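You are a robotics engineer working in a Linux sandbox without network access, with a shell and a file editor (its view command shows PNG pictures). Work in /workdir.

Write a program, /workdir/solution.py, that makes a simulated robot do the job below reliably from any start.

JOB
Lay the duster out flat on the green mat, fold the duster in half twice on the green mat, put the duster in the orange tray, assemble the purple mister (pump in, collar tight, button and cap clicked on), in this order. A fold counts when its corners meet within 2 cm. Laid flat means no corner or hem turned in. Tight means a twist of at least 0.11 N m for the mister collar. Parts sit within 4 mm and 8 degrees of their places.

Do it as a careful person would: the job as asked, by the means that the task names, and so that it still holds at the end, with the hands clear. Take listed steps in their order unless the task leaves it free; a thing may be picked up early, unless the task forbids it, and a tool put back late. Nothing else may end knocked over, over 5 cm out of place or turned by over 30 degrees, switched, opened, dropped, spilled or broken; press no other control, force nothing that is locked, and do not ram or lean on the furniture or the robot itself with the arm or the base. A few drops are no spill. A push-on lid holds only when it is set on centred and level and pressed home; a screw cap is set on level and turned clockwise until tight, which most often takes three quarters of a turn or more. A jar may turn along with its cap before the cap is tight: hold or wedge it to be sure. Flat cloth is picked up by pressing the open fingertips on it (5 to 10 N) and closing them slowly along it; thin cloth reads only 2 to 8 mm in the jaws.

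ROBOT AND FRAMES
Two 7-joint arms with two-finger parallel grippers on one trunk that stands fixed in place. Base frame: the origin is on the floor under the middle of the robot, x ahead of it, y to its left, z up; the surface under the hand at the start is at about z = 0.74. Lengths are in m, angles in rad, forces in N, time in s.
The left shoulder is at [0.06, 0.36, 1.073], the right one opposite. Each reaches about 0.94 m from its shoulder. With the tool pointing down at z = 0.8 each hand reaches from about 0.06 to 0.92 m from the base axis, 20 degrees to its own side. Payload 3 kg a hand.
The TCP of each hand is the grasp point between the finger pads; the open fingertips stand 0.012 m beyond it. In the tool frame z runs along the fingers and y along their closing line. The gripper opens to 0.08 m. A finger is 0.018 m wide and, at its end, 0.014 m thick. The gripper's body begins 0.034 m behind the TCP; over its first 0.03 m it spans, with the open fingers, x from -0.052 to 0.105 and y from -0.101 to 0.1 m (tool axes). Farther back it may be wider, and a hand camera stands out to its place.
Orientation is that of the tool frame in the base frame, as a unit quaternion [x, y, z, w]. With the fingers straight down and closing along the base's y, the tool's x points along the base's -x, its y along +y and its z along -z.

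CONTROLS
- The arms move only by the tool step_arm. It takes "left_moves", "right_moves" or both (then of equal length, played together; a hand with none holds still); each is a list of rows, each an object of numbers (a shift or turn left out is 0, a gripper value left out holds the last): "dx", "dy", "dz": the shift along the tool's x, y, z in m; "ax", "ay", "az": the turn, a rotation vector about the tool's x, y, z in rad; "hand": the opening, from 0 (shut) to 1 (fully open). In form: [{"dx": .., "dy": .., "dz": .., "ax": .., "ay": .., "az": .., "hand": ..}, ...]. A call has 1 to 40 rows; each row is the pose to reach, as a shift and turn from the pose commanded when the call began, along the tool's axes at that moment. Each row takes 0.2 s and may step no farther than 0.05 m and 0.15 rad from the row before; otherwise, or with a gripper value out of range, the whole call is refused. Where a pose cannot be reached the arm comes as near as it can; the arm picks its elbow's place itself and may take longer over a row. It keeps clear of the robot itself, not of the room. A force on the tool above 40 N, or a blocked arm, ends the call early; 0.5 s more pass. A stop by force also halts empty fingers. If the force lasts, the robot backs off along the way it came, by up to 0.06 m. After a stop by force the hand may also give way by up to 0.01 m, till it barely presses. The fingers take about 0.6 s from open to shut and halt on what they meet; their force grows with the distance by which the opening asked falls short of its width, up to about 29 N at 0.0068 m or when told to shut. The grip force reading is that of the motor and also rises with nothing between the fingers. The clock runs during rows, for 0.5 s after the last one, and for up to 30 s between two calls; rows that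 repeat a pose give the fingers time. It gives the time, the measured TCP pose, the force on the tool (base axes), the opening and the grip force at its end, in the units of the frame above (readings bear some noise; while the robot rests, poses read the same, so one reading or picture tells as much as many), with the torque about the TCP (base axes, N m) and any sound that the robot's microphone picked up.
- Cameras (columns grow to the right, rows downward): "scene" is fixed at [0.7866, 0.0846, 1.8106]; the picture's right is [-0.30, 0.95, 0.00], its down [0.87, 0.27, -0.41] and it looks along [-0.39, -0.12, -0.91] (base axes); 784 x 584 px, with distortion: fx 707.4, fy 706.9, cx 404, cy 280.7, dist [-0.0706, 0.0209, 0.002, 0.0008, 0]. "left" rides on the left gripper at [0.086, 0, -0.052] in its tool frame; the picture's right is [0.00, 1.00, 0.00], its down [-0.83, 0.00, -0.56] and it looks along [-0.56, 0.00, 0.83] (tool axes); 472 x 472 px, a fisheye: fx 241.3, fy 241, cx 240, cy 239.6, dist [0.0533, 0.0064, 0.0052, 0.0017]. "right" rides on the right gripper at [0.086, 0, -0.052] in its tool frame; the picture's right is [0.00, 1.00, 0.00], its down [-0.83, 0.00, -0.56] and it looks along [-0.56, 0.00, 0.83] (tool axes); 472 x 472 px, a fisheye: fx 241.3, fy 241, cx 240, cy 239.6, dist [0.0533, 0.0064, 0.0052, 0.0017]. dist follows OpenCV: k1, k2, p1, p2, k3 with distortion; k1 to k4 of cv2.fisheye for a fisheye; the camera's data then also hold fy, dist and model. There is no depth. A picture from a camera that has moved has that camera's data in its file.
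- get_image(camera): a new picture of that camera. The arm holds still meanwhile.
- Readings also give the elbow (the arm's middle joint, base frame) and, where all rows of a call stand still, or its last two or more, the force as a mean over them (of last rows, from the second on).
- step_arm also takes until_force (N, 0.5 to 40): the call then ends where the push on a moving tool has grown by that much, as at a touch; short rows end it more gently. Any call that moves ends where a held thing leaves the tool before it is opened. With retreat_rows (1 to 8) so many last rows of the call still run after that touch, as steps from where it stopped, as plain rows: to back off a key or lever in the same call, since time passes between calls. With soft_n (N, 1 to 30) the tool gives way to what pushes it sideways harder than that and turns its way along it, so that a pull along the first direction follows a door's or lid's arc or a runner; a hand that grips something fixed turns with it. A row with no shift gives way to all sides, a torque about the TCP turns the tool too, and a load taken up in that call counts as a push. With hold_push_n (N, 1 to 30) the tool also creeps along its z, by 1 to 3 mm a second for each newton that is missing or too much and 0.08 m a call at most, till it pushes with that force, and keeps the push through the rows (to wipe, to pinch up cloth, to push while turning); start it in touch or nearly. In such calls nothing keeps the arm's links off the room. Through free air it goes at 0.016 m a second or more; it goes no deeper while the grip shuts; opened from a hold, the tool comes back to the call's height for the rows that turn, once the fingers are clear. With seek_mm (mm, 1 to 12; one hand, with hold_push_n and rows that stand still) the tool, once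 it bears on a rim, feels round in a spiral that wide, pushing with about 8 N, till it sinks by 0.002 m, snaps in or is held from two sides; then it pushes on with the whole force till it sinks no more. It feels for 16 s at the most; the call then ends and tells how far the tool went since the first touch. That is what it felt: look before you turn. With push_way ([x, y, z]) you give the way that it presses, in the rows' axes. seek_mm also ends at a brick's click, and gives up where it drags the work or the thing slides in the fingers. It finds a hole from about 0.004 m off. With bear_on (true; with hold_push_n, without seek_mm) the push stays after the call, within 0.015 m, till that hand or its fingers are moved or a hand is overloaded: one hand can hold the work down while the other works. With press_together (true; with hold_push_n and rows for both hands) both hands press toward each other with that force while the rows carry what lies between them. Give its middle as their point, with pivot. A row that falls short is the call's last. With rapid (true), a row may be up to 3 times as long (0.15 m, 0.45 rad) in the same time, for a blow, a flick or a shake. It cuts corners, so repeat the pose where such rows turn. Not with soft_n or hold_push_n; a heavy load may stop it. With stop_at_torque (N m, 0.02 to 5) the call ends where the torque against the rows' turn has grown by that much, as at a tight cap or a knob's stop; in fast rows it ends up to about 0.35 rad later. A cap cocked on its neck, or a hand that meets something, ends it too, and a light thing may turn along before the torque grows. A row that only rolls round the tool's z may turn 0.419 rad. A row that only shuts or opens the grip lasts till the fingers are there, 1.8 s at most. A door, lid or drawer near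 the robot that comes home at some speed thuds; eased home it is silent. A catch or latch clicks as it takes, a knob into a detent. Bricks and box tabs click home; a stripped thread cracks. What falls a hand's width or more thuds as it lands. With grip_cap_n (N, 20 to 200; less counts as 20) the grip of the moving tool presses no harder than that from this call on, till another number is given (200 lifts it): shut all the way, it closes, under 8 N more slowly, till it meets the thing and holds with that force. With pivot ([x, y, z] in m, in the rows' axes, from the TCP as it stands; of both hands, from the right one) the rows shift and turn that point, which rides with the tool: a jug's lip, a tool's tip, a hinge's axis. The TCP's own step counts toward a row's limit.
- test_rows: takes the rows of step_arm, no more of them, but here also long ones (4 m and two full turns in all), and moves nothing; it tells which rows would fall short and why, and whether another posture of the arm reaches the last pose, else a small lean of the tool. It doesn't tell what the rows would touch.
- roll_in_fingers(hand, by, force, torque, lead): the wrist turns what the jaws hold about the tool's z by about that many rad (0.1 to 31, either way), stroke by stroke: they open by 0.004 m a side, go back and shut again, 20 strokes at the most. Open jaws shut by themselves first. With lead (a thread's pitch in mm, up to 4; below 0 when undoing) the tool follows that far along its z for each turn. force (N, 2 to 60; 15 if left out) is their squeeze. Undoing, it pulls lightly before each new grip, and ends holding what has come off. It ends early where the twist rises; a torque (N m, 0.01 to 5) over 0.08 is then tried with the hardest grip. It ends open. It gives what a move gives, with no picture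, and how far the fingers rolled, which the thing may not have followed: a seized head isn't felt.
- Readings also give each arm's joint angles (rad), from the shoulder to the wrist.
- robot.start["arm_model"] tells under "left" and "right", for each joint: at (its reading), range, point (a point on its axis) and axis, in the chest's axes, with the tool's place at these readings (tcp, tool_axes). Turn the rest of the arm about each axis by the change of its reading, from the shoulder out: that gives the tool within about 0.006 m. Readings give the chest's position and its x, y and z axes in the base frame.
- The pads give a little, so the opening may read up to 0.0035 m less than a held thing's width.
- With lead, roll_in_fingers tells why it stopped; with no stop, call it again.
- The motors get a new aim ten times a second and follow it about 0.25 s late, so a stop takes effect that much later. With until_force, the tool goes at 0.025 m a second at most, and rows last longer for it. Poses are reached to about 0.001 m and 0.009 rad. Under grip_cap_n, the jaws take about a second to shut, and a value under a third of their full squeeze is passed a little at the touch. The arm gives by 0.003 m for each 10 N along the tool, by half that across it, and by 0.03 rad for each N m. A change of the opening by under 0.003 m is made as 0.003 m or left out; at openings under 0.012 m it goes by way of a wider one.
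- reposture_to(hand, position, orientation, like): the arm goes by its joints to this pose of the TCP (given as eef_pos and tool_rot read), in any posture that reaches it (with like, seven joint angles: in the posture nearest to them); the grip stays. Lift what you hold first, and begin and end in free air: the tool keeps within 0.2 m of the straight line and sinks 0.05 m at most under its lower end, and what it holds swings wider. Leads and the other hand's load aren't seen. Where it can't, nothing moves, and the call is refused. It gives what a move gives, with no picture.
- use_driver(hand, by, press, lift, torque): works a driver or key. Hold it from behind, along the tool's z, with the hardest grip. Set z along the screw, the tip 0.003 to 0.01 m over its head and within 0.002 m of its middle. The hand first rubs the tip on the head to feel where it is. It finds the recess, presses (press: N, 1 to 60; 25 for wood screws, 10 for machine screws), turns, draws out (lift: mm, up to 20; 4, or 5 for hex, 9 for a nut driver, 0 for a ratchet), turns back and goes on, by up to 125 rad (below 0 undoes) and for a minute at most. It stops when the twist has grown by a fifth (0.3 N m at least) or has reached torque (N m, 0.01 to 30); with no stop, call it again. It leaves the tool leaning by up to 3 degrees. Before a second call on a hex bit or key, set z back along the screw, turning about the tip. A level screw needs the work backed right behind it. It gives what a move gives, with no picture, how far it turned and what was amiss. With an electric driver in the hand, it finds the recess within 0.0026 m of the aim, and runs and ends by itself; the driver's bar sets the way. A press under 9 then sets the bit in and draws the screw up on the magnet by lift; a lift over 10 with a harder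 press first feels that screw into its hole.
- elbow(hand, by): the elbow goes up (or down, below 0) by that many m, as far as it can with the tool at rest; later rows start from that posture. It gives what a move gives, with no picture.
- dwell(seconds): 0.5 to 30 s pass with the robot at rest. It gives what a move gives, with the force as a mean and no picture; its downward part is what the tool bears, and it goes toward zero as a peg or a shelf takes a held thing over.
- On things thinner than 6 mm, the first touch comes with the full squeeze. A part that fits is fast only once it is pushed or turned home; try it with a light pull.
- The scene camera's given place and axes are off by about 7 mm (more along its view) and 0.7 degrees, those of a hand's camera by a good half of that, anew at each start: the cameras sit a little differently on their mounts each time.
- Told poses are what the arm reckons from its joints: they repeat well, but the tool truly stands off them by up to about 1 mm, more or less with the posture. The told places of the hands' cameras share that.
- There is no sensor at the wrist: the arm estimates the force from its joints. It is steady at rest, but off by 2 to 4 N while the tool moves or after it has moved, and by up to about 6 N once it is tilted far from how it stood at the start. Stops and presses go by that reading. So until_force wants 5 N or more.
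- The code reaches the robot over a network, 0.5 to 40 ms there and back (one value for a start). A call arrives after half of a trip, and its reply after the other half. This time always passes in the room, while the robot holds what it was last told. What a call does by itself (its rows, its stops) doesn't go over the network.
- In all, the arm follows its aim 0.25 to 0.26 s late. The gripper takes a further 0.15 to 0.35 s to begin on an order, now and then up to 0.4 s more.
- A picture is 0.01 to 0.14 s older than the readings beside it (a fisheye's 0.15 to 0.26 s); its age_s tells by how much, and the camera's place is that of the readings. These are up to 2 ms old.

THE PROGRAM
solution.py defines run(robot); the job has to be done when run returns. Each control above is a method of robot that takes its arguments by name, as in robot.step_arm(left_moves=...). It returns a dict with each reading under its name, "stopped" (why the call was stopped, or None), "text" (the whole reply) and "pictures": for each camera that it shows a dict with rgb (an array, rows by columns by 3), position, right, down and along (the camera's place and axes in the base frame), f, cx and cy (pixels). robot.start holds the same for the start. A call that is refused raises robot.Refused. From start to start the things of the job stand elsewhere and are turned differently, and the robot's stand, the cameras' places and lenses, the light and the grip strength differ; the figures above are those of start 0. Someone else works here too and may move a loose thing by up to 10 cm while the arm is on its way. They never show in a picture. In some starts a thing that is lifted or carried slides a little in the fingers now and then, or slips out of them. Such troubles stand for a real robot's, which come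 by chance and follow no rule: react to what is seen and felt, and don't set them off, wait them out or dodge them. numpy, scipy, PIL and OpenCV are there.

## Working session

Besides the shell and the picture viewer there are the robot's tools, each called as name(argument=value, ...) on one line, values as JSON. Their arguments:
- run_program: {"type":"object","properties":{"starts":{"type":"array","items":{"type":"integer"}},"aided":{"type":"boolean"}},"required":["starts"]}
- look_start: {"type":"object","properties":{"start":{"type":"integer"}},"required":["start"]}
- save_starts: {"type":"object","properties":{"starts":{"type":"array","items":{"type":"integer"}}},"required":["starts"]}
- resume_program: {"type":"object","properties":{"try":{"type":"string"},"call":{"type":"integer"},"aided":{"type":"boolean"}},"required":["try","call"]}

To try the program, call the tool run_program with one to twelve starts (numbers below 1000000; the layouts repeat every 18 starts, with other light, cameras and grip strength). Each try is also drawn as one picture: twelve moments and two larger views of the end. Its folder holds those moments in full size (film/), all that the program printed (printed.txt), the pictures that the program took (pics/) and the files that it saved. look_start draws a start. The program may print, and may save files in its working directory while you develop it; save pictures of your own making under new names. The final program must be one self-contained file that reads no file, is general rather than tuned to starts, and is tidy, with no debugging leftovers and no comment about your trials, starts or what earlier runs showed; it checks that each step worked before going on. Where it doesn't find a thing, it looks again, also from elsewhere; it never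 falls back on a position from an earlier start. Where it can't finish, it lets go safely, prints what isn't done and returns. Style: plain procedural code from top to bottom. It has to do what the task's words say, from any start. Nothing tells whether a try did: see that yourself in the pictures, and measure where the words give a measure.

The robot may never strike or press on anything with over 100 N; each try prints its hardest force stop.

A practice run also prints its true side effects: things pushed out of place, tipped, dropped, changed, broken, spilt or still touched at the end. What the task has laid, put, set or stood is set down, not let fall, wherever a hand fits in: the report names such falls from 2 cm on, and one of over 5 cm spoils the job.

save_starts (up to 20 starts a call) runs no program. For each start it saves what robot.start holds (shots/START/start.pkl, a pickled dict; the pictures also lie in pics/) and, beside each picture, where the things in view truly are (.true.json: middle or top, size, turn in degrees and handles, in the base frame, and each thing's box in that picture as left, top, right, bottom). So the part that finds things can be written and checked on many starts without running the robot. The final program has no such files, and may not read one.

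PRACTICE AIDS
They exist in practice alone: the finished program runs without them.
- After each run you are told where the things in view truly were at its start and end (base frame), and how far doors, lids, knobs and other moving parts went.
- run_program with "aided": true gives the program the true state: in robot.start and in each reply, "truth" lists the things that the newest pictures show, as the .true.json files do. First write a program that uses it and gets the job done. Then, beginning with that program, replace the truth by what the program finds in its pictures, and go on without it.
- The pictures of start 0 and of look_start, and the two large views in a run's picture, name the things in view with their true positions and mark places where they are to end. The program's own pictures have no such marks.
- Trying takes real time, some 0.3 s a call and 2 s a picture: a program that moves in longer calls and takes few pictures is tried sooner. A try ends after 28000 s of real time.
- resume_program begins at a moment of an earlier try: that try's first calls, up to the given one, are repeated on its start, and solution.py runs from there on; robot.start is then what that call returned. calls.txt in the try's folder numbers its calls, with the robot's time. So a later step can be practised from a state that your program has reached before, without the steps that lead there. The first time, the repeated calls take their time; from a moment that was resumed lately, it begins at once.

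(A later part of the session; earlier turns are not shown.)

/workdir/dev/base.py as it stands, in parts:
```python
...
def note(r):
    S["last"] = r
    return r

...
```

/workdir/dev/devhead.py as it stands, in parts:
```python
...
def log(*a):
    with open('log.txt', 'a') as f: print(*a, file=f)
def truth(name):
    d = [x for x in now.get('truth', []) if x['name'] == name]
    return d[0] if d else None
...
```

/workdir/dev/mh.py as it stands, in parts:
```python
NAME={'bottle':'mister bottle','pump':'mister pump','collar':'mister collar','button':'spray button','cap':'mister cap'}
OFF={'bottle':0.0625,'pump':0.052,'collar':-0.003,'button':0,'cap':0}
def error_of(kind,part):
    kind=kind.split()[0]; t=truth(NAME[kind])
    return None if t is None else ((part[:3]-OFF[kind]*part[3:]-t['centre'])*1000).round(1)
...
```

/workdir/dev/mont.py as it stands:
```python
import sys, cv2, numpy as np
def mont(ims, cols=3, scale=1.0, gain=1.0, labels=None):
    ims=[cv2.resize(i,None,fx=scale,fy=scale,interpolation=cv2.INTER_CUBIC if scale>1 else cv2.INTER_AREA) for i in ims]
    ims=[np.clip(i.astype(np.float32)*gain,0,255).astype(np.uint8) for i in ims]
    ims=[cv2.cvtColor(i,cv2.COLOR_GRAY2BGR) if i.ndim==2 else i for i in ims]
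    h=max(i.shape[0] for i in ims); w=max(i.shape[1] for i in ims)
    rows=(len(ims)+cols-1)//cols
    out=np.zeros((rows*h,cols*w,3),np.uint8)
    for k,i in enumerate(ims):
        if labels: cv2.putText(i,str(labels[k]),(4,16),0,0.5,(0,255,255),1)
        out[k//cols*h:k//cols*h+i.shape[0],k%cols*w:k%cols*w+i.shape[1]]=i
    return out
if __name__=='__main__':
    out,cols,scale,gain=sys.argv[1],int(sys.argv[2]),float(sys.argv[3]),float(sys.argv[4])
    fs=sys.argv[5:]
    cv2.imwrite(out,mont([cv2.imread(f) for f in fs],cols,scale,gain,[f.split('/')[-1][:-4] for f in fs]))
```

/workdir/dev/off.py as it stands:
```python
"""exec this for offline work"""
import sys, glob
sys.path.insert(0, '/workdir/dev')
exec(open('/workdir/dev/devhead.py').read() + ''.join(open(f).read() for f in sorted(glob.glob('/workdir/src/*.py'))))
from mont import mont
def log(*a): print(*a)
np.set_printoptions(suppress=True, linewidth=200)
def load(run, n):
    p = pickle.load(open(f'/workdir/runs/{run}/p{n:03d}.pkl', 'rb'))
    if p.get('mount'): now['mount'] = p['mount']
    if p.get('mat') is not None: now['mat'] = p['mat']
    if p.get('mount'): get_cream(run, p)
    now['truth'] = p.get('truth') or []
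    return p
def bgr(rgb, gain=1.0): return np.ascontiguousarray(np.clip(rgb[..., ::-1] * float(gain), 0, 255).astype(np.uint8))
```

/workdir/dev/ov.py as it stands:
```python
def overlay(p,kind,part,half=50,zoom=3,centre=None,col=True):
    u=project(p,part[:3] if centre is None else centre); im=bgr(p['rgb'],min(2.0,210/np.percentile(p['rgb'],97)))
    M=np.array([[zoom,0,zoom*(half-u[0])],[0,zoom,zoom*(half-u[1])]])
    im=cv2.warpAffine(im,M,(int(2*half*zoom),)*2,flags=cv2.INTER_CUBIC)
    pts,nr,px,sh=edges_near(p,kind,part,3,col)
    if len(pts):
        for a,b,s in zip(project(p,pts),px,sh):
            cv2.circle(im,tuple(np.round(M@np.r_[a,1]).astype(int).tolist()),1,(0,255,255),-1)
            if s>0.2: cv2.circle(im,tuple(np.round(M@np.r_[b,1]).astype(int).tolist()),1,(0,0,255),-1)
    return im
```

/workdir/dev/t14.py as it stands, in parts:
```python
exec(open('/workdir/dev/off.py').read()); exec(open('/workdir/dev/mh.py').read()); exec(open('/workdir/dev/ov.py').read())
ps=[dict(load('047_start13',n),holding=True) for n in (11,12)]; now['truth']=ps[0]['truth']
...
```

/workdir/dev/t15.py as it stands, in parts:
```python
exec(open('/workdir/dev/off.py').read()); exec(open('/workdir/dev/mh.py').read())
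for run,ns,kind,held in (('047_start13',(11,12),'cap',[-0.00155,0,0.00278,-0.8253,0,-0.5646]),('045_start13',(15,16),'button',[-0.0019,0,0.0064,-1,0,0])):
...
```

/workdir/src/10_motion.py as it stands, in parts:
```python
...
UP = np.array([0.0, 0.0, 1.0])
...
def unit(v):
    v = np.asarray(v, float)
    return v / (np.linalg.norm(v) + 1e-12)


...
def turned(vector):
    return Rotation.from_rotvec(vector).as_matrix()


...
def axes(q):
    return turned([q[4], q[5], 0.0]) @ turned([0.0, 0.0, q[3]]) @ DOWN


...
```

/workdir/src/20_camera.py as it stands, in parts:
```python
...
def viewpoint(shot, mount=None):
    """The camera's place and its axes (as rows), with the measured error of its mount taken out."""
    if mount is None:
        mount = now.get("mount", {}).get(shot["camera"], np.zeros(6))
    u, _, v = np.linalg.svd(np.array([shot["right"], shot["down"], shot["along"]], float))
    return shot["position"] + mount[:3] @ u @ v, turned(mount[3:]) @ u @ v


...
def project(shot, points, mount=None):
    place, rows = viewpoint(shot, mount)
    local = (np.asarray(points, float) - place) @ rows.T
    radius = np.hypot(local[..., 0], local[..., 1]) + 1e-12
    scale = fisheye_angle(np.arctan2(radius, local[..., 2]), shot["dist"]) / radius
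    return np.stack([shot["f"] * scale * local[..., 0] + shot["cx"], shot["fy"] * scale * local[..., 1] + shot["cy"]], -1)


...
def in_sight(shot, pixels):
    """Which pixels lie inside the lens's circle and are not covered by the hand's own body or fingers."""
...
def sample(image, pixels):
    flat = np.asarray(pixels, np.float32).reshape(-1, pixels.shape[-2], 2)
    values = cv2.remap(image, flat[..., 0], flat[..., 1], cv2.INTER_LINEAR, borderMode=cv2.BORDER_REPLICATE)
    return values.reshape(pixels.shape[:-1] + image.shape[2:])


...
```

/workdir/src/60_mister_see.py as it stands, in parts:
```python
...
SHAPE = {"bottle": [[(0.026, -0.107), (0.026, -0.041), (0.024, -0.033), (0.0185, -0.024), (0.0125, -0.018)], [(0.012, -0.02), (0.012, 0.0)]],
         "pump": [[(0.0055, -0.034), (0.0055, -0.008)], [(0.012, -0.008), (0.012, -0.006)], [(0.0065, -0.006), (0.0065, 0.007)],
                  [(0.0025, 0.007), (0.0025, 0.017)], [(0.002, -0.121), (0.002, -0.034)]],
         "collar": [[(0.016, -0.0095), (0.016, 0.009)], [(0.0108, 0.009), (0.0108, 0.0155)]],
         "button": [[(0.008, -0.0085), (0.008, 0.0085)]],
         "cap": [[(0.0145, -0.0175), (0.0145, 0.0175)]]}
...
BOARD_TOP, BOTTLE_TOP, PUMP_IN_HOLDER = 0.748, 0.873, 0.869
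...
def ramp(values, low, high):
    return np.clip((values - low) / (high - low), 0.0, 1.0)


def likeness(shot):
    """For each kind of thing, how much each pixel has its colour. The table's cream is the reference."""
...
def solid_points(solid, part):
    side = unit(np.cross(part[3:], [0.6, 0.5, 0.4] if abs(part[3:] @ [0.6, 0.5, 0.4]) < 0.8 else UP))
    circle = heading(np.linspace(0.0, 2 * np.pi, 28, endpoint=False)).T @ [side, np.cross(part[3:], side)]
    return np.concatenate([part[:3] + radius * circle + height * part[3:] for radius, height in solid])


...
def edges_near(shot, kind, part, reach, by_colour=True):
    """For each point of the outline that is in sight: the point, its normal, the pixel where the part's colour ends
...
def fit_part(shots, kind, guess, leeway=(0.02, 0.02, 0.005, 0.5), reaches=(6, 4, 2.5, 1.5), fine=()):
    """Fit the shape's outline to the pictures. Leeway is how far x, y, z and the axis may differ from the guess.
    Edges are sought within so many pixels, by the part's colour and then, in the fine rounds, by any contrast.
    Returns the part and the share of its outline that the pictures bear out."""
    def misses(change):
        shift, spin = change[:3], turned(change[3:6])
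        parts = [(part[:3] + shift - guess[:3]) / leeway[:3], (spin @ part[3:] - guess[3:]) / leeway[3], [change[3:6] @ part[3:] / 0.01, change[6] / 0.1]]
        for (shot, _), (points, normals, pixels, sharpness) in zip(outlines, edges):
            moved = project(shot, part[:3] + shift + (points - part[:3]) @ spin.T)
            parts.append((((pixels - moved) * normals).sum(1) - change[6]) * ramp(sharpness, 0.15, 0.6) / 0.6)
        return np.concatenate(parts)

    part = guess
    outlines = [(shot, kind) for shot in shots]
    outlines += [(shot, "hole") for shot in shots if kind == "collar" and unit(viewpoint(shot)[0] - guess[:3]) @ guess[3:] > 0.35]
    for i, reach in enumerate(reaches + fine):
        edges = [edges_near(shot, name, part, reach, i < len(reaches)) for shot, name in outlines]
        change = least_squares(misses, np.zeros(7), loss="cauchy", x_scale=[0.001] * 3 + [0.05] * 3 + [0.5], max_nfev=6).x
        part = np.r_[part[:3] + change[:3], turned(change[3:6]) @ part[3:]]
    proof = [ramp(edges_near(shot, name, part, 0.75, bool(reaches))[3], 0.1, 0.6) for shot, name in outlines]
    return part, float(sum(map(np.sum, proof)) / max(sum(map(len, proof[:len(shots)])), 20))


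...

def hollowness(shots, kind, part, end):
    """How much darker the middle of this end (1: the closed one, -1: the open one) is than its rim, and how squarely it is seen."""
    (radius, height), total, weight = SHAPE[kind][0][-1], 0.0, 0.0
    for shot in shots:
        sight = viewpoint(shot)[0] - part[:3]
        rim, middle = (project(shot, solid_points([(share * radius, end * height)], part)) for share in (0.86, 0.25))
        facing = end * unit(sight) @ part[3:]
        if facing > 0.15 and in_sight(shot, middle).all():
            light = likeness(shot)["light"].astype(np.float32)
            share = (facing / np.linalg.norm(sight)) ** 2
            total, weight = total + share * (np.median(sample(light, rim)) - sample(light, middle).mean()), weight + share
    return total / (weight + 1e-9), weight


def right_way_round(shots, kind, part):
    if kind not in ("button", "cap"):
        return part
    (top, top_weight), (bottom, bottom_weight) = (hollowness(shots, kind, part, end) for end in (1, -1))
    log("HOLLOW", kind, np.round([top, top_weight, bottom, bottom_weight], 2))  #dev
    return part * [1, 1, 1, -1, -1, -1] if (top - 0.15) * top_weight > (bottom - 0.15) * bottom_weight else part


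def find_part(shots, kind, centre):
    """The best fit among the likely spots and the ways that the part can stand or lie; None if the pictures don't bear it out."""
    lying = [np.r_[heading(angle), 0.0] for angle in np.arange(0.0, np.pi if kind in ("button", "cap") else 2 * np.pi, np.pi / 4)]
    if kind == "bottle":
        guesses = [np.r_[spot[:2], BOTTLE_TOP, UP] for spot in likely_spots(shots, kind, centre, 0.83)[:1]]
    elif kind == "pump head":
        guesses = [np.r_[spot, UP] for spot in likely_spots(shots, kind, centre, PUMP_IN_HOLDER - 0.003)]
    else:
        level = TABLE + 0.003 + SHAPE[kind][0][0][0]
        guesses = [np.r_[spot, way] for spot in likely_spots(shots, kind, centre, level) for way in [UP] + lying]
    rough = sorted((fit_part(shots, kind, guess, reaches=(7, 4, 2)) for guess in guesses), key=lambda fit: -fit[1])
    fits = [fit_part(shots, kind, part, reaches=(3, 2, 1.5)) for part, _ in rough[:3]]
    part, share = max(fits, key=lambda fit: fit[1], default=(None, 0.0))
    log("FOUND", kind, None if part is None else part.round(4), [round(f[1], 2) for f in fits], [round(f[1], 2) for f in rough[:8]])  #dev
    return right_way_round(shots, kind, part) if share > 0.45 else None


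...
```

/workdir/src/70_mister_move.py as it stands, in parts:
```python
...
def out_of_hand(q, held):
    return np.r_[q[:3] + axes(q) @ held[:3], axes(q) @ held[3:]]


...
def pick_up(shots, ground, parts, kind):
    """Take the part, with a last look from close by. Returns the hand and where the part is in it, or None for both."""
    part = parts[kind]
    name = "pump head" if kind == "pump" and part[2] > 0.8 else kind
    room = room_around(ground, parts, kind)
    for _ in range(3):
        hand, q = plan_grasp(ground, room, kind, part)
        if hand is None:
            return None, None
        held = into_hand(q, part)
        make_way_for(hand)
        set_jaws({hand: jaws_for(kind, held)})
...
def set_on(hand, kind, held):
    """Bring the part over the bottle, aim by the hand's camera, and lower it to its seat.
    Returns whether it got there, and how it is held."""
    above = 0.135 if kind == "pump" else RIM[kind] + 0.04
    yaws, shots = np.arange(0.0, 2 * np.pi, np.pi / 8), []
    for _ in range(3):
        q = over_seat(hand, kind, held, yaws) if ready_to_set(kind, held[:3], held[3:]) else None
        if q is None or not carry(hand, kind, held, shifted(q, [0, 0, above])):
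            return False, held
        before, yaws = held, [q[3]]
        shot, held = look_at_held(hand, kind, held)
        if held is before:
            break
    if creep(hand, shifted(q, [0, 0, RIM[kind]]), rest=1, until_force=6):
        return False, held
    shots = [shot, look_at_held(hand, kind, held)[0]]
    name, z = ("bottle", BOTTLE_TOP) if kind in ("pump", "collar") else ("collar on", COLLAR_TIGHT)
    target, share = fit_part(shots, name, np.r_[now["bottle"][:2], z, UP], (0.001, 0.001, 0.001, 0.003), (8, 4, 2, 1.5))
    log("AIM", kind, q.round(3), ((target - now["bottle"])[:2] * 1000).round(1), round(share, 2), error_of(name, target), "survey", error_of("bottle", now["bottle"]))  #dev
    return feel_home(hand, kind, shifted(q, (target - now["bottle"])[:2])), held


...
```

```bash
cd /workdir && cat dev/crop.py; grep -n 'image' runs/048_start13/log.txt | sed -n '40,56p' | tr '\n' ' '; python3 - <<'EOF'
import re
for s in (0,2,6,13):
    t=[(int(m.group(1)),l) for l in open(f'/workdir/runs/048_start{s}/log.txt') for m in [re.search(r'\((\d+)s\)',l)] if m]
    print(s,len(t),sum(x for x,_ in t))
EOF
python3 dev/crop.py 7 22 4 048_start13:47:"spray button" 048_start13:48:"spray button" 048_start13:49:"spray button" 048_start13:50:"spray button" 048_start13:51:"spray button" 048_start13:52:"spray button" 048_start13:53:"spray button" 048_start13:13:"spray button" 048_start13:14:"spray button" 048_start13:15:"spray button" 048_start13:16:"spray button" 048_start13:17:"spray button" 048_start13:45:"spray button" 048_start13:55:"spray button"
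```

```text
exec(open('/workdir/dev/off.py').read())
# crop.py cols half_px zoom run:n:name ...   crops around a true thing (or x,y,z)
ims=[];lab=[]
cols,half,zoom=int(sys.argv[1]),int(sys.argv[2]),float(sys.argv[3])
for a in sys.argv[4:]:
    run,n,name=a.split(':'); p=load(run,int(n))
    if name[0] in '0123456789': c=np.array([float(x) for x in name.split(',')])
    elif name=='tcp': c=p['tool'][:3]
    else:
        t=[t for t in p['truth'] if name in t['name']][0]; c=np.array(t['centre'])
        if name in('bottle','pump'): c[2]=t['foot_top_z'][1]-0.02
    u=project(p,c); im=bgr(p['rgb'],min(2.0,210/np.percentile(p['rgb'],97)))
    M=np.array([[zoom,0,zoom*(half-u[0])],[0,zoom,zoom*(half-u[1])]])
    ims.append(cv2.warpAffine(im,M,(int(2*half*zoom),)*2,flags=cv2.INTER_CUBIC)); lab.append(f'{run[9:]}:{n}')
cv2.imwrite('/workdir/v/a.png',mont(ims,cols,1.0,1,lab))
256:#207 image right -> p040 259:#210 image right -> p041 263:#214 image right -> p042 266:#217 image right -> p043 269:#220 image right -> p044 282:#226 image right -> p045 289:#232 image right -> p046 301:#243 image right -> p047 304:#246 image right -> p048 308:#250 image right -> p049 311:#253 image right -> p050 314:#256 image right -> p051 325:#262 image right -> p052 334:#268 image right -> p053 342:#274 image right -> p054 347:#278 image right -> p055 350:#280 image right -> p056 0 604 1456
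2 162 393
6 450 1070
13 668 1570
```

View /workdir/v/a.png

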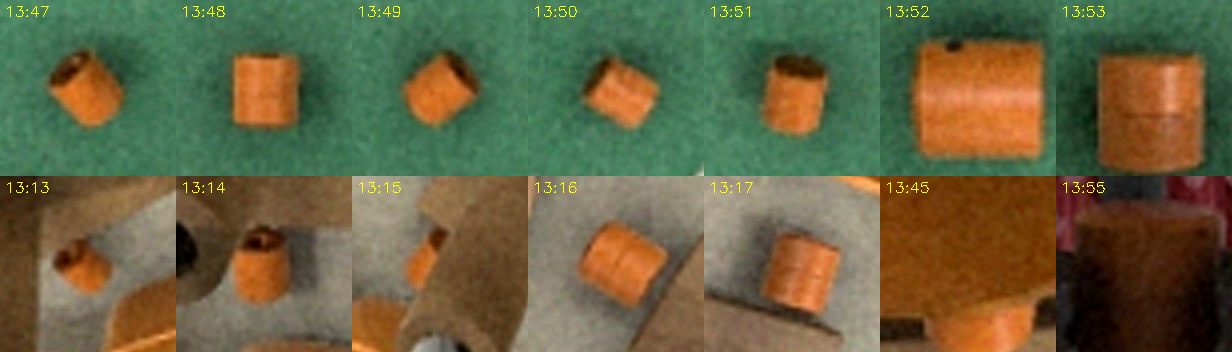

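```bash
cd /workdir && cat > dev/t16.py <<'EOF'
exec(open('/workdir/dev/off.py').read()); exec(open('/workdir/dev/mh.py').read()); exec(open('/workdir/dev/ov.py').read())
import re
# size calibration: per picture, side/top offsets in mm with range pinned at truth
def true_part(kind,axis=UP):
    k=kind.split()[0]; t=truth(NAME[k]); return None if t is None else np.r_[np.array(t['centre'])+OFF[k]*axis,axis]
def calib(p,kind,part,col=True):
    part=fit_part([p],kind,part,(0.002,0.002,0.0003,0.01),(6,3,2))[0] if 0 else part
    place=viewpoint(p)[0]; ray=unit(part[:3]-place); dist=np.linalg.norm(part[:3]-place)
    a=unit(np.cross(ray,part[3:])); b=np.cross(ray,a); x=np.zeros(4)
    for reach in (6,3,2,1.5):
        cur=np.r_[part[:3]+x[0]*a+x[1]*b,part[3:]]
        pts,nr,px,sh=edges_near(p,kind,cur,reach,col)
        if len(pts)<12: return None
        rel=pts-cur[:3]; h=rel@part[3:]; rad=rel-np.outer(h,part[3:]); rad/=np.linalg.norm(rad,axis=1,keepdims=True)
        def f(y):
            m=project(p,pts+(y[0]-x[0])*a+(y[1]-x[1])*b+y[2]*rad+y[3]*np.outer(np.sign(h-h.mean()),part[3:]))
            return np.r_[((px-m)*nr).sum(1)*ramp(sh,.15,.6)/.6,y/0.004]
        x=least_squares(f,x,loss='cauchy',x_scale=0.001).x
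    return dist,x*1000,(sh>0.3).mean()
res={}
for s in (0,2,6,13):
    run=f'048_start{s}'
    for n in range(13,66):
        if not os.path.exists(f'runs/{run}/p{n:03d}.pkl'): break
        p=load(run,n)
        for kind in ('bottle','collar','button','pump head'):
            t=truth(NAME[kind.split()[0]])
            if t is None or t['tilt']>0.6: continue
            if kind=='collar' and t['centre'][2]>0.86: kind='collar on'
            r=calib(p,kind,true_part(kind))
            if r and r[2]>0.6 and r[0]<0.4: res.setdefault((kind,'near' if r[0]<0.17 else 'far',s),[]).append(np.r_[r[0],r[1]])
for k in sorted(res):
    v=np.array(res[k]); print(k,len(v),'dist %.2f'%v[:,0].mean(),'lat,vert,dr,dh',np.median(v[:,1:],0).round(2),'sd',v[:,1:].std(0).round(2))
EOF
python3 dev/t16.py
```

```text
('bottle', 'far', 0) 24 dist 0.23 lat,vert,dr,dh [ 0.61 -1.56 -0.85  1.26] sd [0.82 1.14 0.39 1.04]
('bottle', 'far', 2) 25 dist 0.25 lat,vert,dr,dh [ 1.01 -0.23 -0.75  0.21] sd [1.67 1.97 0.52 0.88]
('bottle', 'far', 6) 17 dist 0.22 lat,vert,dr,dh [ 0.31 -1.15 -0.82  1.14] sd [0.52 1.07 0.26 0.83]
('bottle', 'far', 13) 18 dist 0.23 lat,vert,dr,dh [-0.03 -2.13 -0.75  1.59] sd [0.68 0.92 0.43 1.24]
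('bottle', 'near', 0) 15 dist 0.16 lat,vert,dr,dh [ 0.68 -1.2  -0.47  2.29] sd [0.6  0.59 0.15 0.79]
('bottle', 'near', 2) 7 dist 0.14 lat,vert,dr,dh [-1.   -1.49  0.06 -0.28] sd [1.26 0.67 0.2  1.64]
('bottle', 'near', 6) 19 dist 0.15 lat,vert,dr,dh [ 0.99 -0.76 -0.36  2.18] sd [0.87 0.52 0.18 1.09]
('bottle', 'near', 13) 11 dist 0.15 lat,vert,dr,dh [-0.65 -1.45 -0.35  2.64] sd [1.64 0.71 0.34 1.41]
('button', 'far', 0) 33 dist 0.27 lat,vert,dr,dh [ 1.4   0.21 -0.75 -0.11] sd [1.11 1.03 0.57 1.93]
('button', 'far', 2) 29 dist 0.32 lat,vert,dr,dh [ 1.69 -0.95 -1.31 -0.78] sd [1.3  1.7  0.29 0.55]
('button', 'far', 6) 32 dist 0.26 lat,vert,dr,dh [ 0.58 -0.37  0.7  -0.77] sd [0.5  0.77 0.47 0.43]
('button', 'near', 0) 5 dist 0.13 lat,vert,dr,dh [ 0.15 -0.55 -0.25  0.05] sd [0.9  0.6  0.18 0.15]
('button', 'near', 6) 6 dist 0.13 lat,vert,dr,dh [-0.02 -0.68  0.01 -0.31] sd [0.87 0.85 0.33 0.18]
('collar', 'far', 0) 15 dist 0.26 lat,vert,dr,dh [ 1.01  1.01 -0.4   0.  ] sd [0.83 0.82 0.43 1.05]
('collar', 'far', 6) 14 dist 0.26 lat,vert,dr,dh [-0.    0.17  0.17  0.  ] sd [0.47 0.64 0.39 0.65]
('collar', 'far', 13) 16 dist 0.29 lat,vert,dr,dh [ 0.3  -1.82 -0.1  -0.63] sd [0.61 0.72 0.44 0.9 ]
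('collar', 'near', 0) 1 dist 0.14 lat,vert,dr,dh [-0.32 -1.52  0.48  0.06] sd [0. 0. 0. 0.]
('collar', 'near', 13) 2 dist 0.12 lat,vert,dr,dh [-0.79 -1.36  0.16  0.38] sd [0.17 0.05 0.3  0.52]
('collar on', 'far', 0) 8 dist 0.20 lat,vert,dr,dh [-0.37 -0.59 -0.48  0.15] sd [0.79 0.96 0.27 0.21]
('collar on', 'far', 6) 9 dist 0.22 lat,vert,dr,dh [ 0.58 -0.14  0.02  0.1 ] sd [1.04 0.57 0.55 0.41]
('collar on', 'far', 13) 8 dist 0.23 lat,vert,dr,dh [-0.09 -1.02 -0.38  0.38] sd [0.97 0.66 0.37 0.43]
('collar on', 'near', 0) 8 dist 0.15 lat,vert,dr,dh [-0.06  0.04 -0.43  0.43] sd [1.05 0.91 0.14 0.28]
('collar on', 'near', 6) 14 dist 0.15 lat,vert,dr,dh [ 0.66 -0.49 -0.42  0.53] sd [0.53 0.44 0.45 0.3 ]
('collar on', 'near', 13) 18 dist 0.12 lat,vert,dr,dh [-0.68 -0.49 -0.2   0.56] sd [0.64 0.85 0.3  0.81]
('pump head', 'far', 13) 2 dist 0.22 lat,vert,dr,dh [ 0.75  0.48 -0.32  0.18] sd [0.13 0.09 0.37 0.05]
('pump head', 'near', 0) 2 dist 0.15 lat,vert,dr,dh [1.18 0.83 0.46 0.53] sd [0.79 0.73 0.1  0.2 ]
('pump head', 'near', 6) 3 dist 0.15 lat,vert,dr,dh [0.05 1.06 0.09 0.27] sd [0.04 1.2  0.23 1.02]
('pump head', 'near', 13) 2 dist 0.15 lat,vert,dr,dh [-0.93 -0.81  0.42 -0.34] sd [0.34 0.77 0.11 0.77]
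```

```bash
cd /workdir && python3 - <<'EOF'
p='src/60_mister_see.py'; s=open(p).read()
old=s[s.index('    def misses(change):\n        shift, spin = change[:3]'):s.index('    part = guess\n    outlines =')]
new='''    def misses(change):
        shift, spin = change[:3], turned(change[3:6])
        parts = [(part[:3] + shift - guess[:3]) / leeway[:3], (spin @ part[3:] - guess[3:]) / leeway[3], [change[3:6] @ part[3:] / 0.01, change[6] / 0.5]]
        for (shot, _), (points, normals, pixels, sharpness) in zip(outlines, edges):
            gaps = (((pixels - project(shot, part[:3] + shift + (points - part[:3]) @ spin.T)) * normals).sum(1) - change[6]) / (0.4 + 0.25 * reach)
            parts.append(np.sign(gaps) * np.sqrt(np.log1p(gaps ** 2) * min(1.0, 30 / (len(gaps) + 1))) * ramp(sharpness, 0.15, 0.6) * (1.0 + 0.25 * reach))
        return np.concatenate(parts)

'''
s=s.replace(old,new).replace('least_squares(misses, np.zeros(7), loss="cauchy", x_scale','least_squares(misses, np.zeros(7), x_scale')
open(p,'w').write(s)
EOF
cat > dev/t17.py <<'EOF'
exec(open('/workdir/dev/off.py').read()); exec(open('/workdir/dev/mh.py').read()); exec(open('/workdir/dev/ov.py').read())
import re
ims=[];lab=[]
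for run in sys.argv[1:]:
    L=open(f'runs/{run}/log.txt').read().split('\n')
    for i,l in enumerate(L):
        if l.startswith('AIM'):
            kind=l.split()[1]; n=int([re.search(r' p(\d+)',x).group(1) for x in L[:i] if x.startswith('HELD')][-1])
            first=[int(re.search(r' p(\d+)',x).group(1)) for x in L[:i] if x.startswith('GRIPPED')][-1]+1
            p0=load(run,n-1); p=load(run,n); note=pickle.load(open(f'runs/{run}/n{first:03d}.pkl','rb')); held=note['held']; b=note['bottle']; q=p['tool']; A=axes(q)
            H=np.array([[np.cos(q[3]),np.sin(q[3])],[-np.sin(q[3]),np.cos(q[3])]])
            felt=out_of_hand(q,held)
            if abs(b[2]-0.873)>0.01 or truth('mister bottle')['tilt']>2: continue
            part,sh=fit_part([p],kind,felt,(0.0012,0.0012,0.004,0.03 if kind=='pump' else 0.02),(6,3),(2,1.5))
            name,z=("bottle",BOTTLE_TOP) if kind in("pump","collar") else ("collar on",0.8685)
            out=[]
            for shots,fine in (([p],()),([p],(2,1.5)),([p0,p],(2,1.5))):
                t,s2=fit_part(shots,name,np.r_[b[:2],z,UP],(0.0015,0.0015,0.0006,0.003),(8,4,2),fine)
                out.append((H@error_of(name,t)[:2]).round(1))
            ef=error_of(kind,np.r_[felt[:3],felt[3:]]); es=error_of(kind,part)
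            print(run[9:],kind,n,'pitch %.2f'%np.arcsin(A[2,0]),'felt',(H@ef[:2]).round(1),ef[2],'seen',(H@es[:2]).round(1),es[2],round(sh,2),'| survey',(H@error_of('bottle',b)[:2]).round(1),'aim',*out,round(s2,2))
            im=overlay(p,kind,part,75,2,centre=(part[:3]+t[:3])/2,col=False); im2=overlay(p,name,t,75,2,centre=(part[:3]+t[:3])/2,col=False)
            ims.append(np.where((im2==[0,255,255]).all(-1,keepdims=True)|(im2==[0,0,255]).all(-1,keepdims=True),im2,im)); lab.append(f'{run[9:]}:{n}')
cv2.imwrite('/workdir/v/a.png',mont(ims,5,1.0,1,lab))
EOF
python3 dev/t17.py 048_start0 048_start6 048_start13
```

```text
0 pump 21 pitch 0.06 felt [ 1.1 -0.8] 0.5 seen [ 1.1 -0.9] 1.3 0.47 | survey [ 1.7 -0.1] aim [ 0.8 -0.7] [ 0.2 -0.5] [ 1.  -0.4] 0.87
0 collar 32 pitch -0.02 felt [-0.9  0.8] -0.8 seen [1. 0.] 1.4 1.11 | survey [1.7 0.8] aim [ 1.9 -0.2] [ 0.4 -0.2] [ 0.5 -0.2] 0.58
0 button 51 pitch -0.17 felt [0.1 0.4] -0.9 seen [0.  0.1] -0.0 0.76 | survey [-0.1  1.9] aim [ 0.3 -0.1] [ 0.4 -0.1] [ 0.6 -0. ] 0.83
0 cap 68 pitch -0.87 felt [ 0.9 -0.9] 0.3 seen [ 1.1 -1.1] -0.1 0.19 | survey [-0.8 -2.1] aim [-1.5 -0.6] [-1.6 -0.6] [-1.5 -0.6] 0.44
0 cap 80 pitch 0.03 felt [-1.9  0.1] 0.5 seen [-0.5 -1.3] 0.7 0.73 | survey [0.1 0.7] aim [ 3.  -0.2] [3.3 0.4] [3.5 0.6] 0.06
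6 pump 21 pitch 0.04 felt [-0.4 -1.2] -0.3 seen [-0.2 -1.1] 0.2 0.48 | survey [-0.  -0.3] aim [-0.2 -1.1] [-1.1 -0.9] [-0.2 -0.9] 0.89
6 collar 32 pitch -0.22 felt [-2.4 -0.5] 0.3 seen [-0.8  0.6] 2.0 0.89 | survey [0.1 0.4] aim [0.3 0.7] [0.6 0.8] [0.6 0.9] 0.61
6 button 55 pitch -0.38 felt [-1.1 -0.2] -0.7 seen [-0.6 -0.9] -0.4 0.51 | survey [-0.5  0.4] aim [ 0.6 -0.7] [ 0.6 -0.4] [-0.3 -0.2] 0.49
6 cap 100 pitch -0.87 felt [ 1.2 -0. ] -0.0 seen [ 1.5 -0.2] 1.5 0.14 | survey [ 0.8 -0.6] aim [-0.1 -0.9] [-0.6 -0.6] [ 1.4 -0.4] 0.31
13 pump 22 pitch 0.04 felt [1.1 2. ] 2.4 seen [1.8 2. ] 2.0 0.55 | survey [-0.5  0.4] aim [0.9 1.5] [-0.9  1.1] [-0.1  1. ] 0.85
13 collar 32 pitch 0.00 felt [ 1.3 -0.6] 1.4 seen [1.1 0.9] 1.6 1.18 | survey [-1.   0.5] aim [1.  0.9] [0.3 1. ] [0.7 0.9] 0.57
13 button 56 pitch -0.87 felt [-1.9 -0.5] 1.7 seen [-2.   0.1] 0.6 0.28 | survey [ 1.2 -0.8] aim [1.2 0.6] [1.7 0.5] [-0.2  1.1] 0.44
13 button 126 pitch -0.02 felt [ 0.5 -0.1] -0.2 seen [1.6 1. ] 1.8 0.89 | survey [0.8 2.2] aim [2.9 1.6] [2.6 1.8] [2.1 1.7] 0.67
13 cap 147 pitch -0.87 felt [-3.6  0.7] 1.0 seen [-3.5  2.2] 0.3 0.18 | survey [0.1 0.8] aim [-0.4  1.7] [0.1 1.6] [-0.7  1.8] 0.67
```

View /workdir/v/a.png

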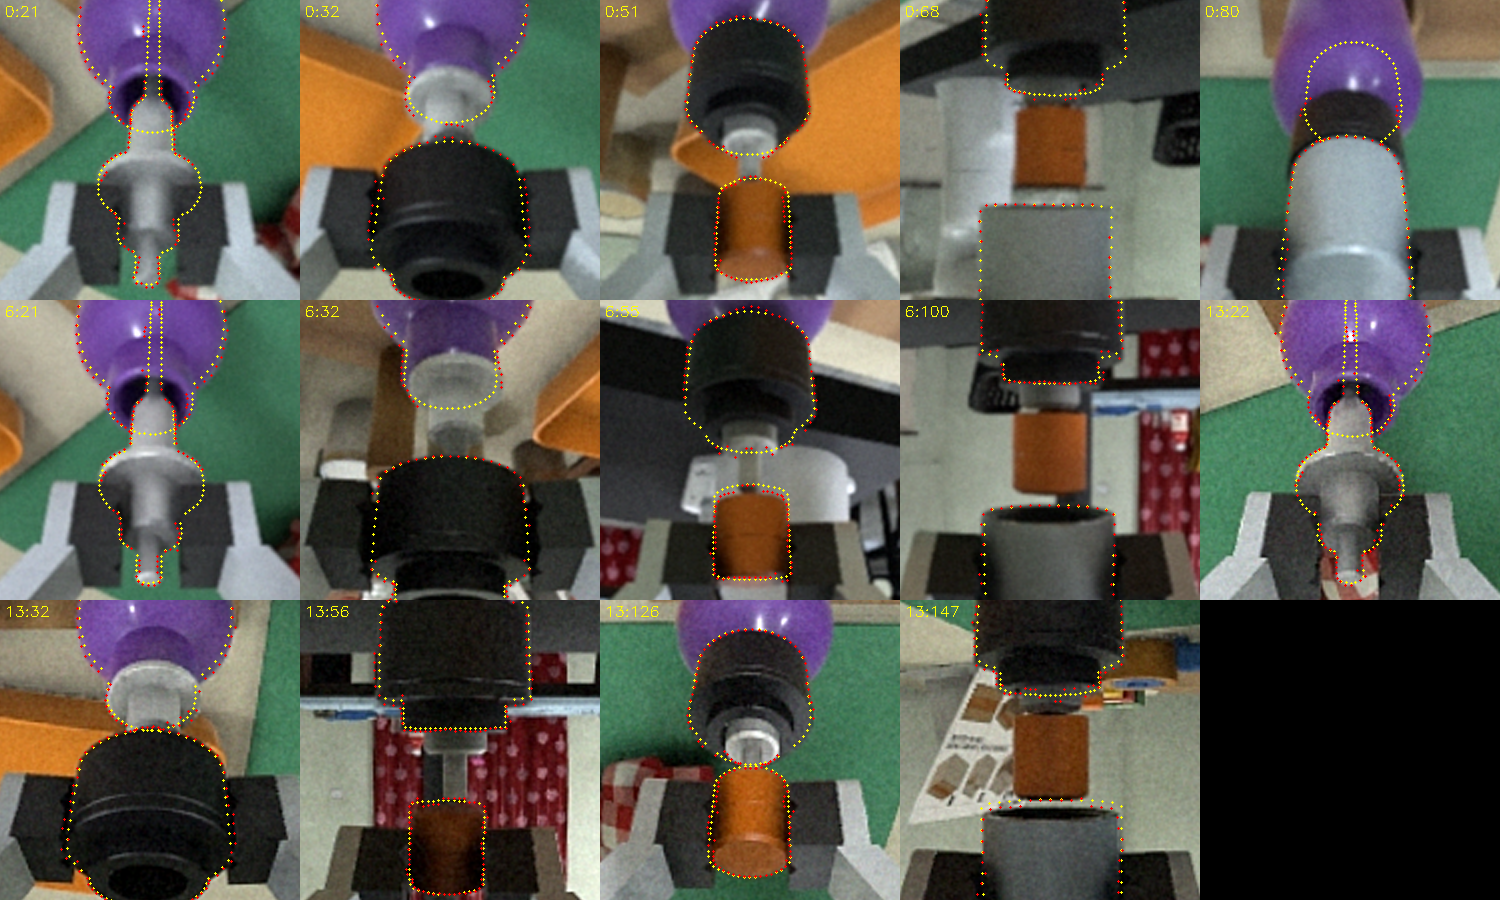

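```bash
cd /workdir && python3 - <<'EOF'
p='src/60_mister_see.py'; s=open(p).read()
a=s.index('def hollowness('); b=s.index('def find_part(')
s=s[:a]+'''def right_way_round(shots, kind, part):
    """The closed end of the button or the cap looks plain, and the open one doesn't."""
    if kind not in ("button", "cap"):
        return part
    (radius, height), votes = SHAPE[kind][0][-1], 0.0
    for shot in shots:
        sight = viewpoint(shot)[0] - part[:3]
        facing = unit(sight) @ part[3:]
        own, share = fit_part([shot], kind, part, (0.002, 0.002, 0.002, 0.03), (3, 1.5))
        pixels = project(shot, solid_points([(radius * ring, np.sign(facing) * height) for ring in np.arange(0.05, 0.7, 0.1)], own))
        if abs(facing) > 0.2 and share > 0.5 and in_sight(shot, pixels).all():
            light = sample(likeness(shot)["light"].astype(np.float32), pixels)
            votes += facing * abs(facing) / (sight @ sight) * np.clip(np.log(light.std() / 0.11), -1.0, 1.0)
            log("HOLLOW", kind, np.round([facing, np.linalg.norm(sight), light.std(), np.median(light), share], 2))  #dev
    return part * [1, 1, 1, -1, -1, -1] if votes > 0 else part


'''+s[b:]
open(p,'w').write(s)
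EOF
cat > dev/t18.py <<'EOF'
exec(open('/workdir/dev/off.py').read()); exec(open('/workdir/dev/mh.py').read())
buf=[]
def log(*a):
    if a[0]=='HOLLOW': buf.append('%+.2f@%.2f:%.2f'%tuple(a[2][:3]))
for run,n0,kinds in [(f'041_start{s}',10,('button','cap')) for s in (2,6,11,14,15)]+[(f'048_start{s}',13,('button','cap')) for s in (0,2,6,13)]+[('048_start13',47,('button',)),('048_start0',60,('cap',)),('048_start6',64,('cap',)),('048_start6',71,('cap',)),('048_start6',78,('cap',))]:
    shots=[load(run,n) for n in range(n0,n0+5)]
    c=shots[1]['position'][:2]
    for kind in kinds:
        buf.clear(); t0=time.time(); part=find_part(shots,kind,c); 
        if part is None: print(run,kind,None); continue
        buf.clear(); right_way_round(shots,kind,part); t=truth(NAME[kind])
        print(run,kind,part[3:].round(2),t and (t['tilt'],t['yaw']),error_of(kind,part),' '.join(buf),'%.0fs'%(time.time()-t0))
EOF
python3 dev/t18.py
```

```text
041_start2 button [-0.02  0.02  1.  ] (0, 92.0) [-0.9  2.1  0.8] +0.94@0.26:0.02 +0.98@0.25:0.02 +0.89@0.27:0.02 +0.72@0.33:0.07 +0.75@0.32:0.05 2s
041_start2 cap [-0.44  0.9   0.01] (90, 116.0) [-0.1  1.5  1.6] -0.38@0.26:0.12 -0.51@0.31:0.09 -0.74@0.36:0.23 -0.44@0.31:0.24 2s
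041_start6 button [0.06 0.05 1.  ] (0, 136.0) [ 0.5 -0.1  1.4] +0.82@0.29:0.02 +0.92@0.25:0.03 +0.93@0.25:0.02 +0.86@0.27:0.03 +0.97@0.25:0.02 2s
041_start6 cap [ 0.04  1.   -0.05] (90, 87.0) [-0.1 -0.5  2.4] +0.29@0.24:0.04 -0.29@0.24:0.10 -0.47@0.25:0.12 -0.58@0.31:0.21 2s
041_start11 button [-0.03 -0.04  1.  ] (0, -174.0) [-0.4  2.6  0.3] +0.99@0.25:0.02 +0.92@0.27:0.01 +0.79@0.32:0.03 +0.66@0.37:0.15 +0.73@0.33:0.14 2s
041_start11 cap [-0.01  0.01 -1.  ] (180, -98.0) [-0.4 -0.1  1.5] -0.68@0.34:0.27 -0.89@0.26:0.37 -0.89@0.26:0.46 -0.94@0.25:0.45 -0.79@0.29:0.21 2s
041_start14 button [ 0.01 -0.01  1.  ] (0, -96.0) [1.2 0.1 1.3] +0.71@0.32:0.03 +0.92@0.25:0.03 +0.88@0.26:0.03 +0.95@0.24:0.02 +0.83@0.28:0.03 2s
041_start14 cap [-0.47 -0.88 -0.  ] (90, -118.0) [0.9 0.1 1.8] +0.59@0.28:0.05 +0.30@0.30:0.06 -0.24@0.26:0.16 2s
041_start15 button [ 1.   -0.01  0.04] (90, 91.0) [ 0.3  0.2 -0.3] -0.62@0.37:0.19 -0.49@0.29:0.23 2s
041_start15 cap [ 0.99 -0.17 -0.02] (90, -100.0) [-0.7  0.7 -0.2] -0.29@0.32:0.22 +0.53@0.28:0.08 2s
048_start0 button [-0.   -0.05  1.  ] (0, -23.0) [ 1.8  0.4 -0.9] +0.97@0.24:0.02 +0.95@0.26:0.02 +0.85@0.29:0.03 +0.70@0.35:0.06 +0.80@0.30:0.04 2s
048_start0 cap [ 0.72 -0.69 -0.03] (90, -43.0) [ 1.2 -0.9  1.9] -0.65@0.31:0.10 -0.33@0.24:0.16 +0.39@0.25:0.04 2s
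048_start2 button [-0.02  0.02  1.  ] (0, 92.0) [-1.6  2.3 -0.7] +0.94@0.26:0.02 +0.98@0.25:0.01 +0.89@0.27:0.02 +0.72@0.33:0.06 +0.75@0.32:0.05 2s
048_start2 cap [-0.43  0.9   0.01] (90, 116.0) [-0.7  2.1  0.4] -0.37@0.26:0.12 -0.52@0.31:0.08 -0.74@0.36:0.20 -0.44@0.32:0.23 2s
048_start6 button [0.05 0.06 1.  ] (0, 136.0) [ 0.5 -0.3  1.3] +0.82@0.29:0.02 +0.92@0.25:0.02 +0.93@0.25:0.02 +0.86@0.27:0.03 +0.97@0.25:0.02 2s
048_start6 cap [ 0.05  1.   -0.04] (90, 87.0) [-0.4 -0.8  2.5] +0.29@0.24:0.05 -0.30@0.24:0.07 -0.47@0.25:0.11 -0.58@0.31:0.21 2s
048_start13 button [1.   0.02 0.03] (90, 91.0) [-1.3 -1.4  1.8] -0.58@0.37:0.26 -0.44@0.29:0.26 2s
048_start13 cap [ 0.38  0.92 -0.04] (90, 67.0) [-1.8  0.6  3.4] +0.45@0.29:0.04 +0.29@0.25:0.03 1s
048_start13 button [ 1.    0.   -0.05] (90, 89.0) [-0.5 -0.3  1.8] -0.44@0.28:0.24 -0.40@0.28:0.21 +0.25@0.29:0.10 +0.40@0.27:0.10 1s
048_start0 cap [ 1.    0.01 -0.  ] (90, 90.0) [0.1 0.1 0.4] -0.45@0.28:0.15 -0.39@0.28:0.14 +0.32@0.28:0.12 +0.47@0.27:0.10 2s
048_start6 cap [-0.   -1.    0.04] (90, 180.0) [-0.1 -0.7  0.9] -0.28@0.28:0.09 +0.44@0.28:0.06 +0.50@0.28:0.06 2s
048_start6 cap [-1.    0.01 -0.01] (90, 90.0) [ 0.9 -0.1  0.8] +0.43@0.28:0.06 +0.36@0.28:0.06 -0.34@0.28:0.14 -0.47@0.27:0.09 2s
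048_start6 cap [-0.    1.    0.01] (90, 0.0) [ 0.1 -0.8  0.6] +0.34@0.28:0.11 -0.40@0.28:0.08 -0.45@0.28:0.21 2s
```

```bash
cd /workdir && cat > dev/t19.py <<'EOF'
exec(open('/workdir/dev/off.py').read()); exec(open('/workdir/dev/mh.py').read())
def log(*a): pass
rows={1:[],-1:[]}
for run,n0 in [(f'041_start{s}',10) for s in (2,6,14,15)]+[(f'048_start{s}',13) for s in (0,13)]+[('048_start0',60),('048_start6',64),('048_start6',71),('048_start6',78)]:
    shots=[load(run,n) for n in range(n0,n0+5)]; kind='cap'
    part=find_part(shots,kind,shots[1]['position'][:2]); (radius,height)=SHAPE[kind][0][-1]
    for shot in shots:
        sight=viewpoint(shot)[0]-part[:3]; facing=unit(sight)@part[3:]
        own,share=fit_part([shot],kind,part,(0.002,0.002,0.002,0.03),(3,1.5))
        if abs(facing)<0.2 or share<0.5: continue
        a=unit(np.cross(own[3:],UP)); b=np.cross(a,own[3:]); g=np.linspace(-1.3,1.3,100)*radius
        P=own[:3]+np.sign(facing)*height*own[3:]+g[None,:,None]*a-g[:,None,None]*b
        im=bgr(sample(shot['rgb'].astype(np.float32),project(shot,P)),1.3); cv2.circle(im,(50,50),38,(0,255,255),1); cv2.putText(im,'%.2f'%facing,(0,10),0,0.4,(0,0,255))
        rows[int(np.sign(facing))].append(im)
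pad=lambda l:l+[np.zeros_like(l[0])]*(-len(l)%13)
cv2.imwrite('/workdir/v/a.png',mont(pad(rows[1])+pad(rows[-1]),13,1.0,1,None))
EOF
python3 dev/t19.py
```

```text
(no output)
```

View /workdir/v/a.png

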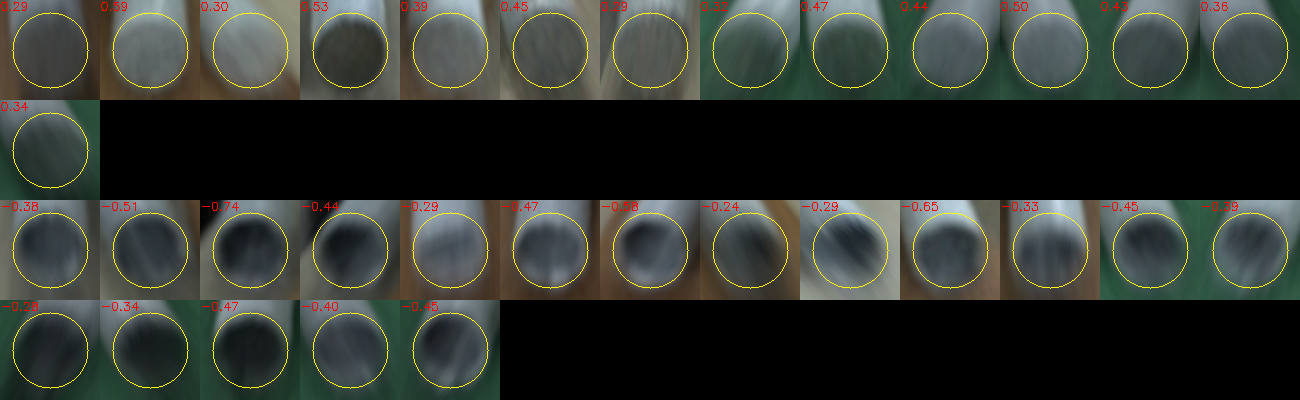

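```bash
cd /workdir && python3 - <<'EOF'
p='src/60_mister_see.py'; s=open(p).read()
a=s.index('def right_way_round('); b=s.index('def find_part(')
s=s[:a]+'''def right_way_round(shots, kind, part):
    """The closed end of the button or the cap looks plain, if a little brighter toward the top, and the open one doesn't."""
    if kind not in ("button", "cap"):
        return part
    (radius, height), votes = SHAPE[kind][0][-1], 0.0
    for shot in shots:
        sight = viewpoint(shot)[0] - part[:3]
        facing = unit(sight) @ part[3:]
        own, share = fit_part([shot], kind, part, (0.002, 0.002, 0.002, 0.03), (3, 1.5))
        points = solid_points([(radius * ring, np.sign(facing) * height) for ring in np.arange(0.05, 0.7, 0.1)], own)
        pixels, rise = project(shot, points), points[:, 2] - points[:, 2].mean()
        if abs(facing) > 0.2 and share > 0.5 and in_sight(shot, pixels).all():
            light = sample(likeness(shot)["light"].astype(np.float32), pixels)
            light = light - rise * max(0.0, light @ rise / (rise @ rise + 1e-6))
            votes += facing * abs(facing) / (sight @ sight) * np.clip(np.log(light.std() / (0.085 if kind == "cap" else 0.14)), -1.0, 1.0)
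            log("HOLLOW", kind, np.round([facing, np.linalg.norm(sight), light.std(), np.median(light), share], 2))  #dev
    return part * [1, 1, 1, -1, -1, -1] if votes > 0 else part


'''+s[b:]
open(p,'w').write(s)
EOF
python3 dev/t18.py | grep -v 'button \[.* 1\.  \]' | cut -c1-150 | sed 's/\[.*\] //'
```

```text
041_start2 cap -0.38@0.26:0.12 -0.51@0.31:0.09 -0.74@0.36:0.23 -0.44@0.31:0.24 2s
041_start6 cap +0.29@0.24:0.03 -0.29@0.24:0.08 -0.47@0.25:0.12 -0.58@0.31:0.21 1s
041_start11 cap -0.68@0.34:0.27 -0.89@0.26:0.34 -0.89@0.26:0.39 -0.94@0.25:0.32 -0.79@0.29:0.17 1s
041_start14 cap +0.59@0.28:0.02 +0.30@0.30:0.03 -0.24@0.26:0.15 1s
041_start15 button -0.62@0.37:0.19 -0.49@0.29:0.23 1s
041_start15 cap -0.29@0.32:0.22 +0.53@0.28:0.05 1s
048_start0 cap -0.65@0.31:0.10 -0.33@0.24:0.12 +0.39@0.25:0.04 1s
048_start2 cap -0.37@0.26:0.12 -0.52@0.31:0.08 -0.74@0.36:0.20 -0.44@0.32:0.23 1s
048_start6 cap +0.29@0.24:0.04 -0.30@0.24:0.06 -0.47@0.25:0.11 -0.58@0.31:0.21 1s
048_start13 button -0.58@0.37:0.26 -0.44@0.29:0.26 1s
048_start13 cap +0.45@0.29:0.02 +0.29@0.25:0.02 1s
048_start13 button -0.44@0.28:0.24 -0.40@0.28:0.20 +0.25@0.29:0.08 +0.40@0.27:0.10 1s
048_start0 cap -0.45@0.28:0.15 -0.39@0.28:0.14 +0.32@0.28:0.05 +0.47@0.27:0.05 1s
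048_start6 cap -0.28@0.28:0.09 +0.44@0.28:0.02 +0.50@0.28:0.03 1s
048_start6 cap +0.43@0.28:0.04 +0.36@0.28:0.03 -0.34@0.28:0.14 -0.47@0.27:0.09 1s
048_start6 cap +0.34@0.28:0.07 -0.40@0.28:0.08 -0.45@0.28:0.21 1s
```

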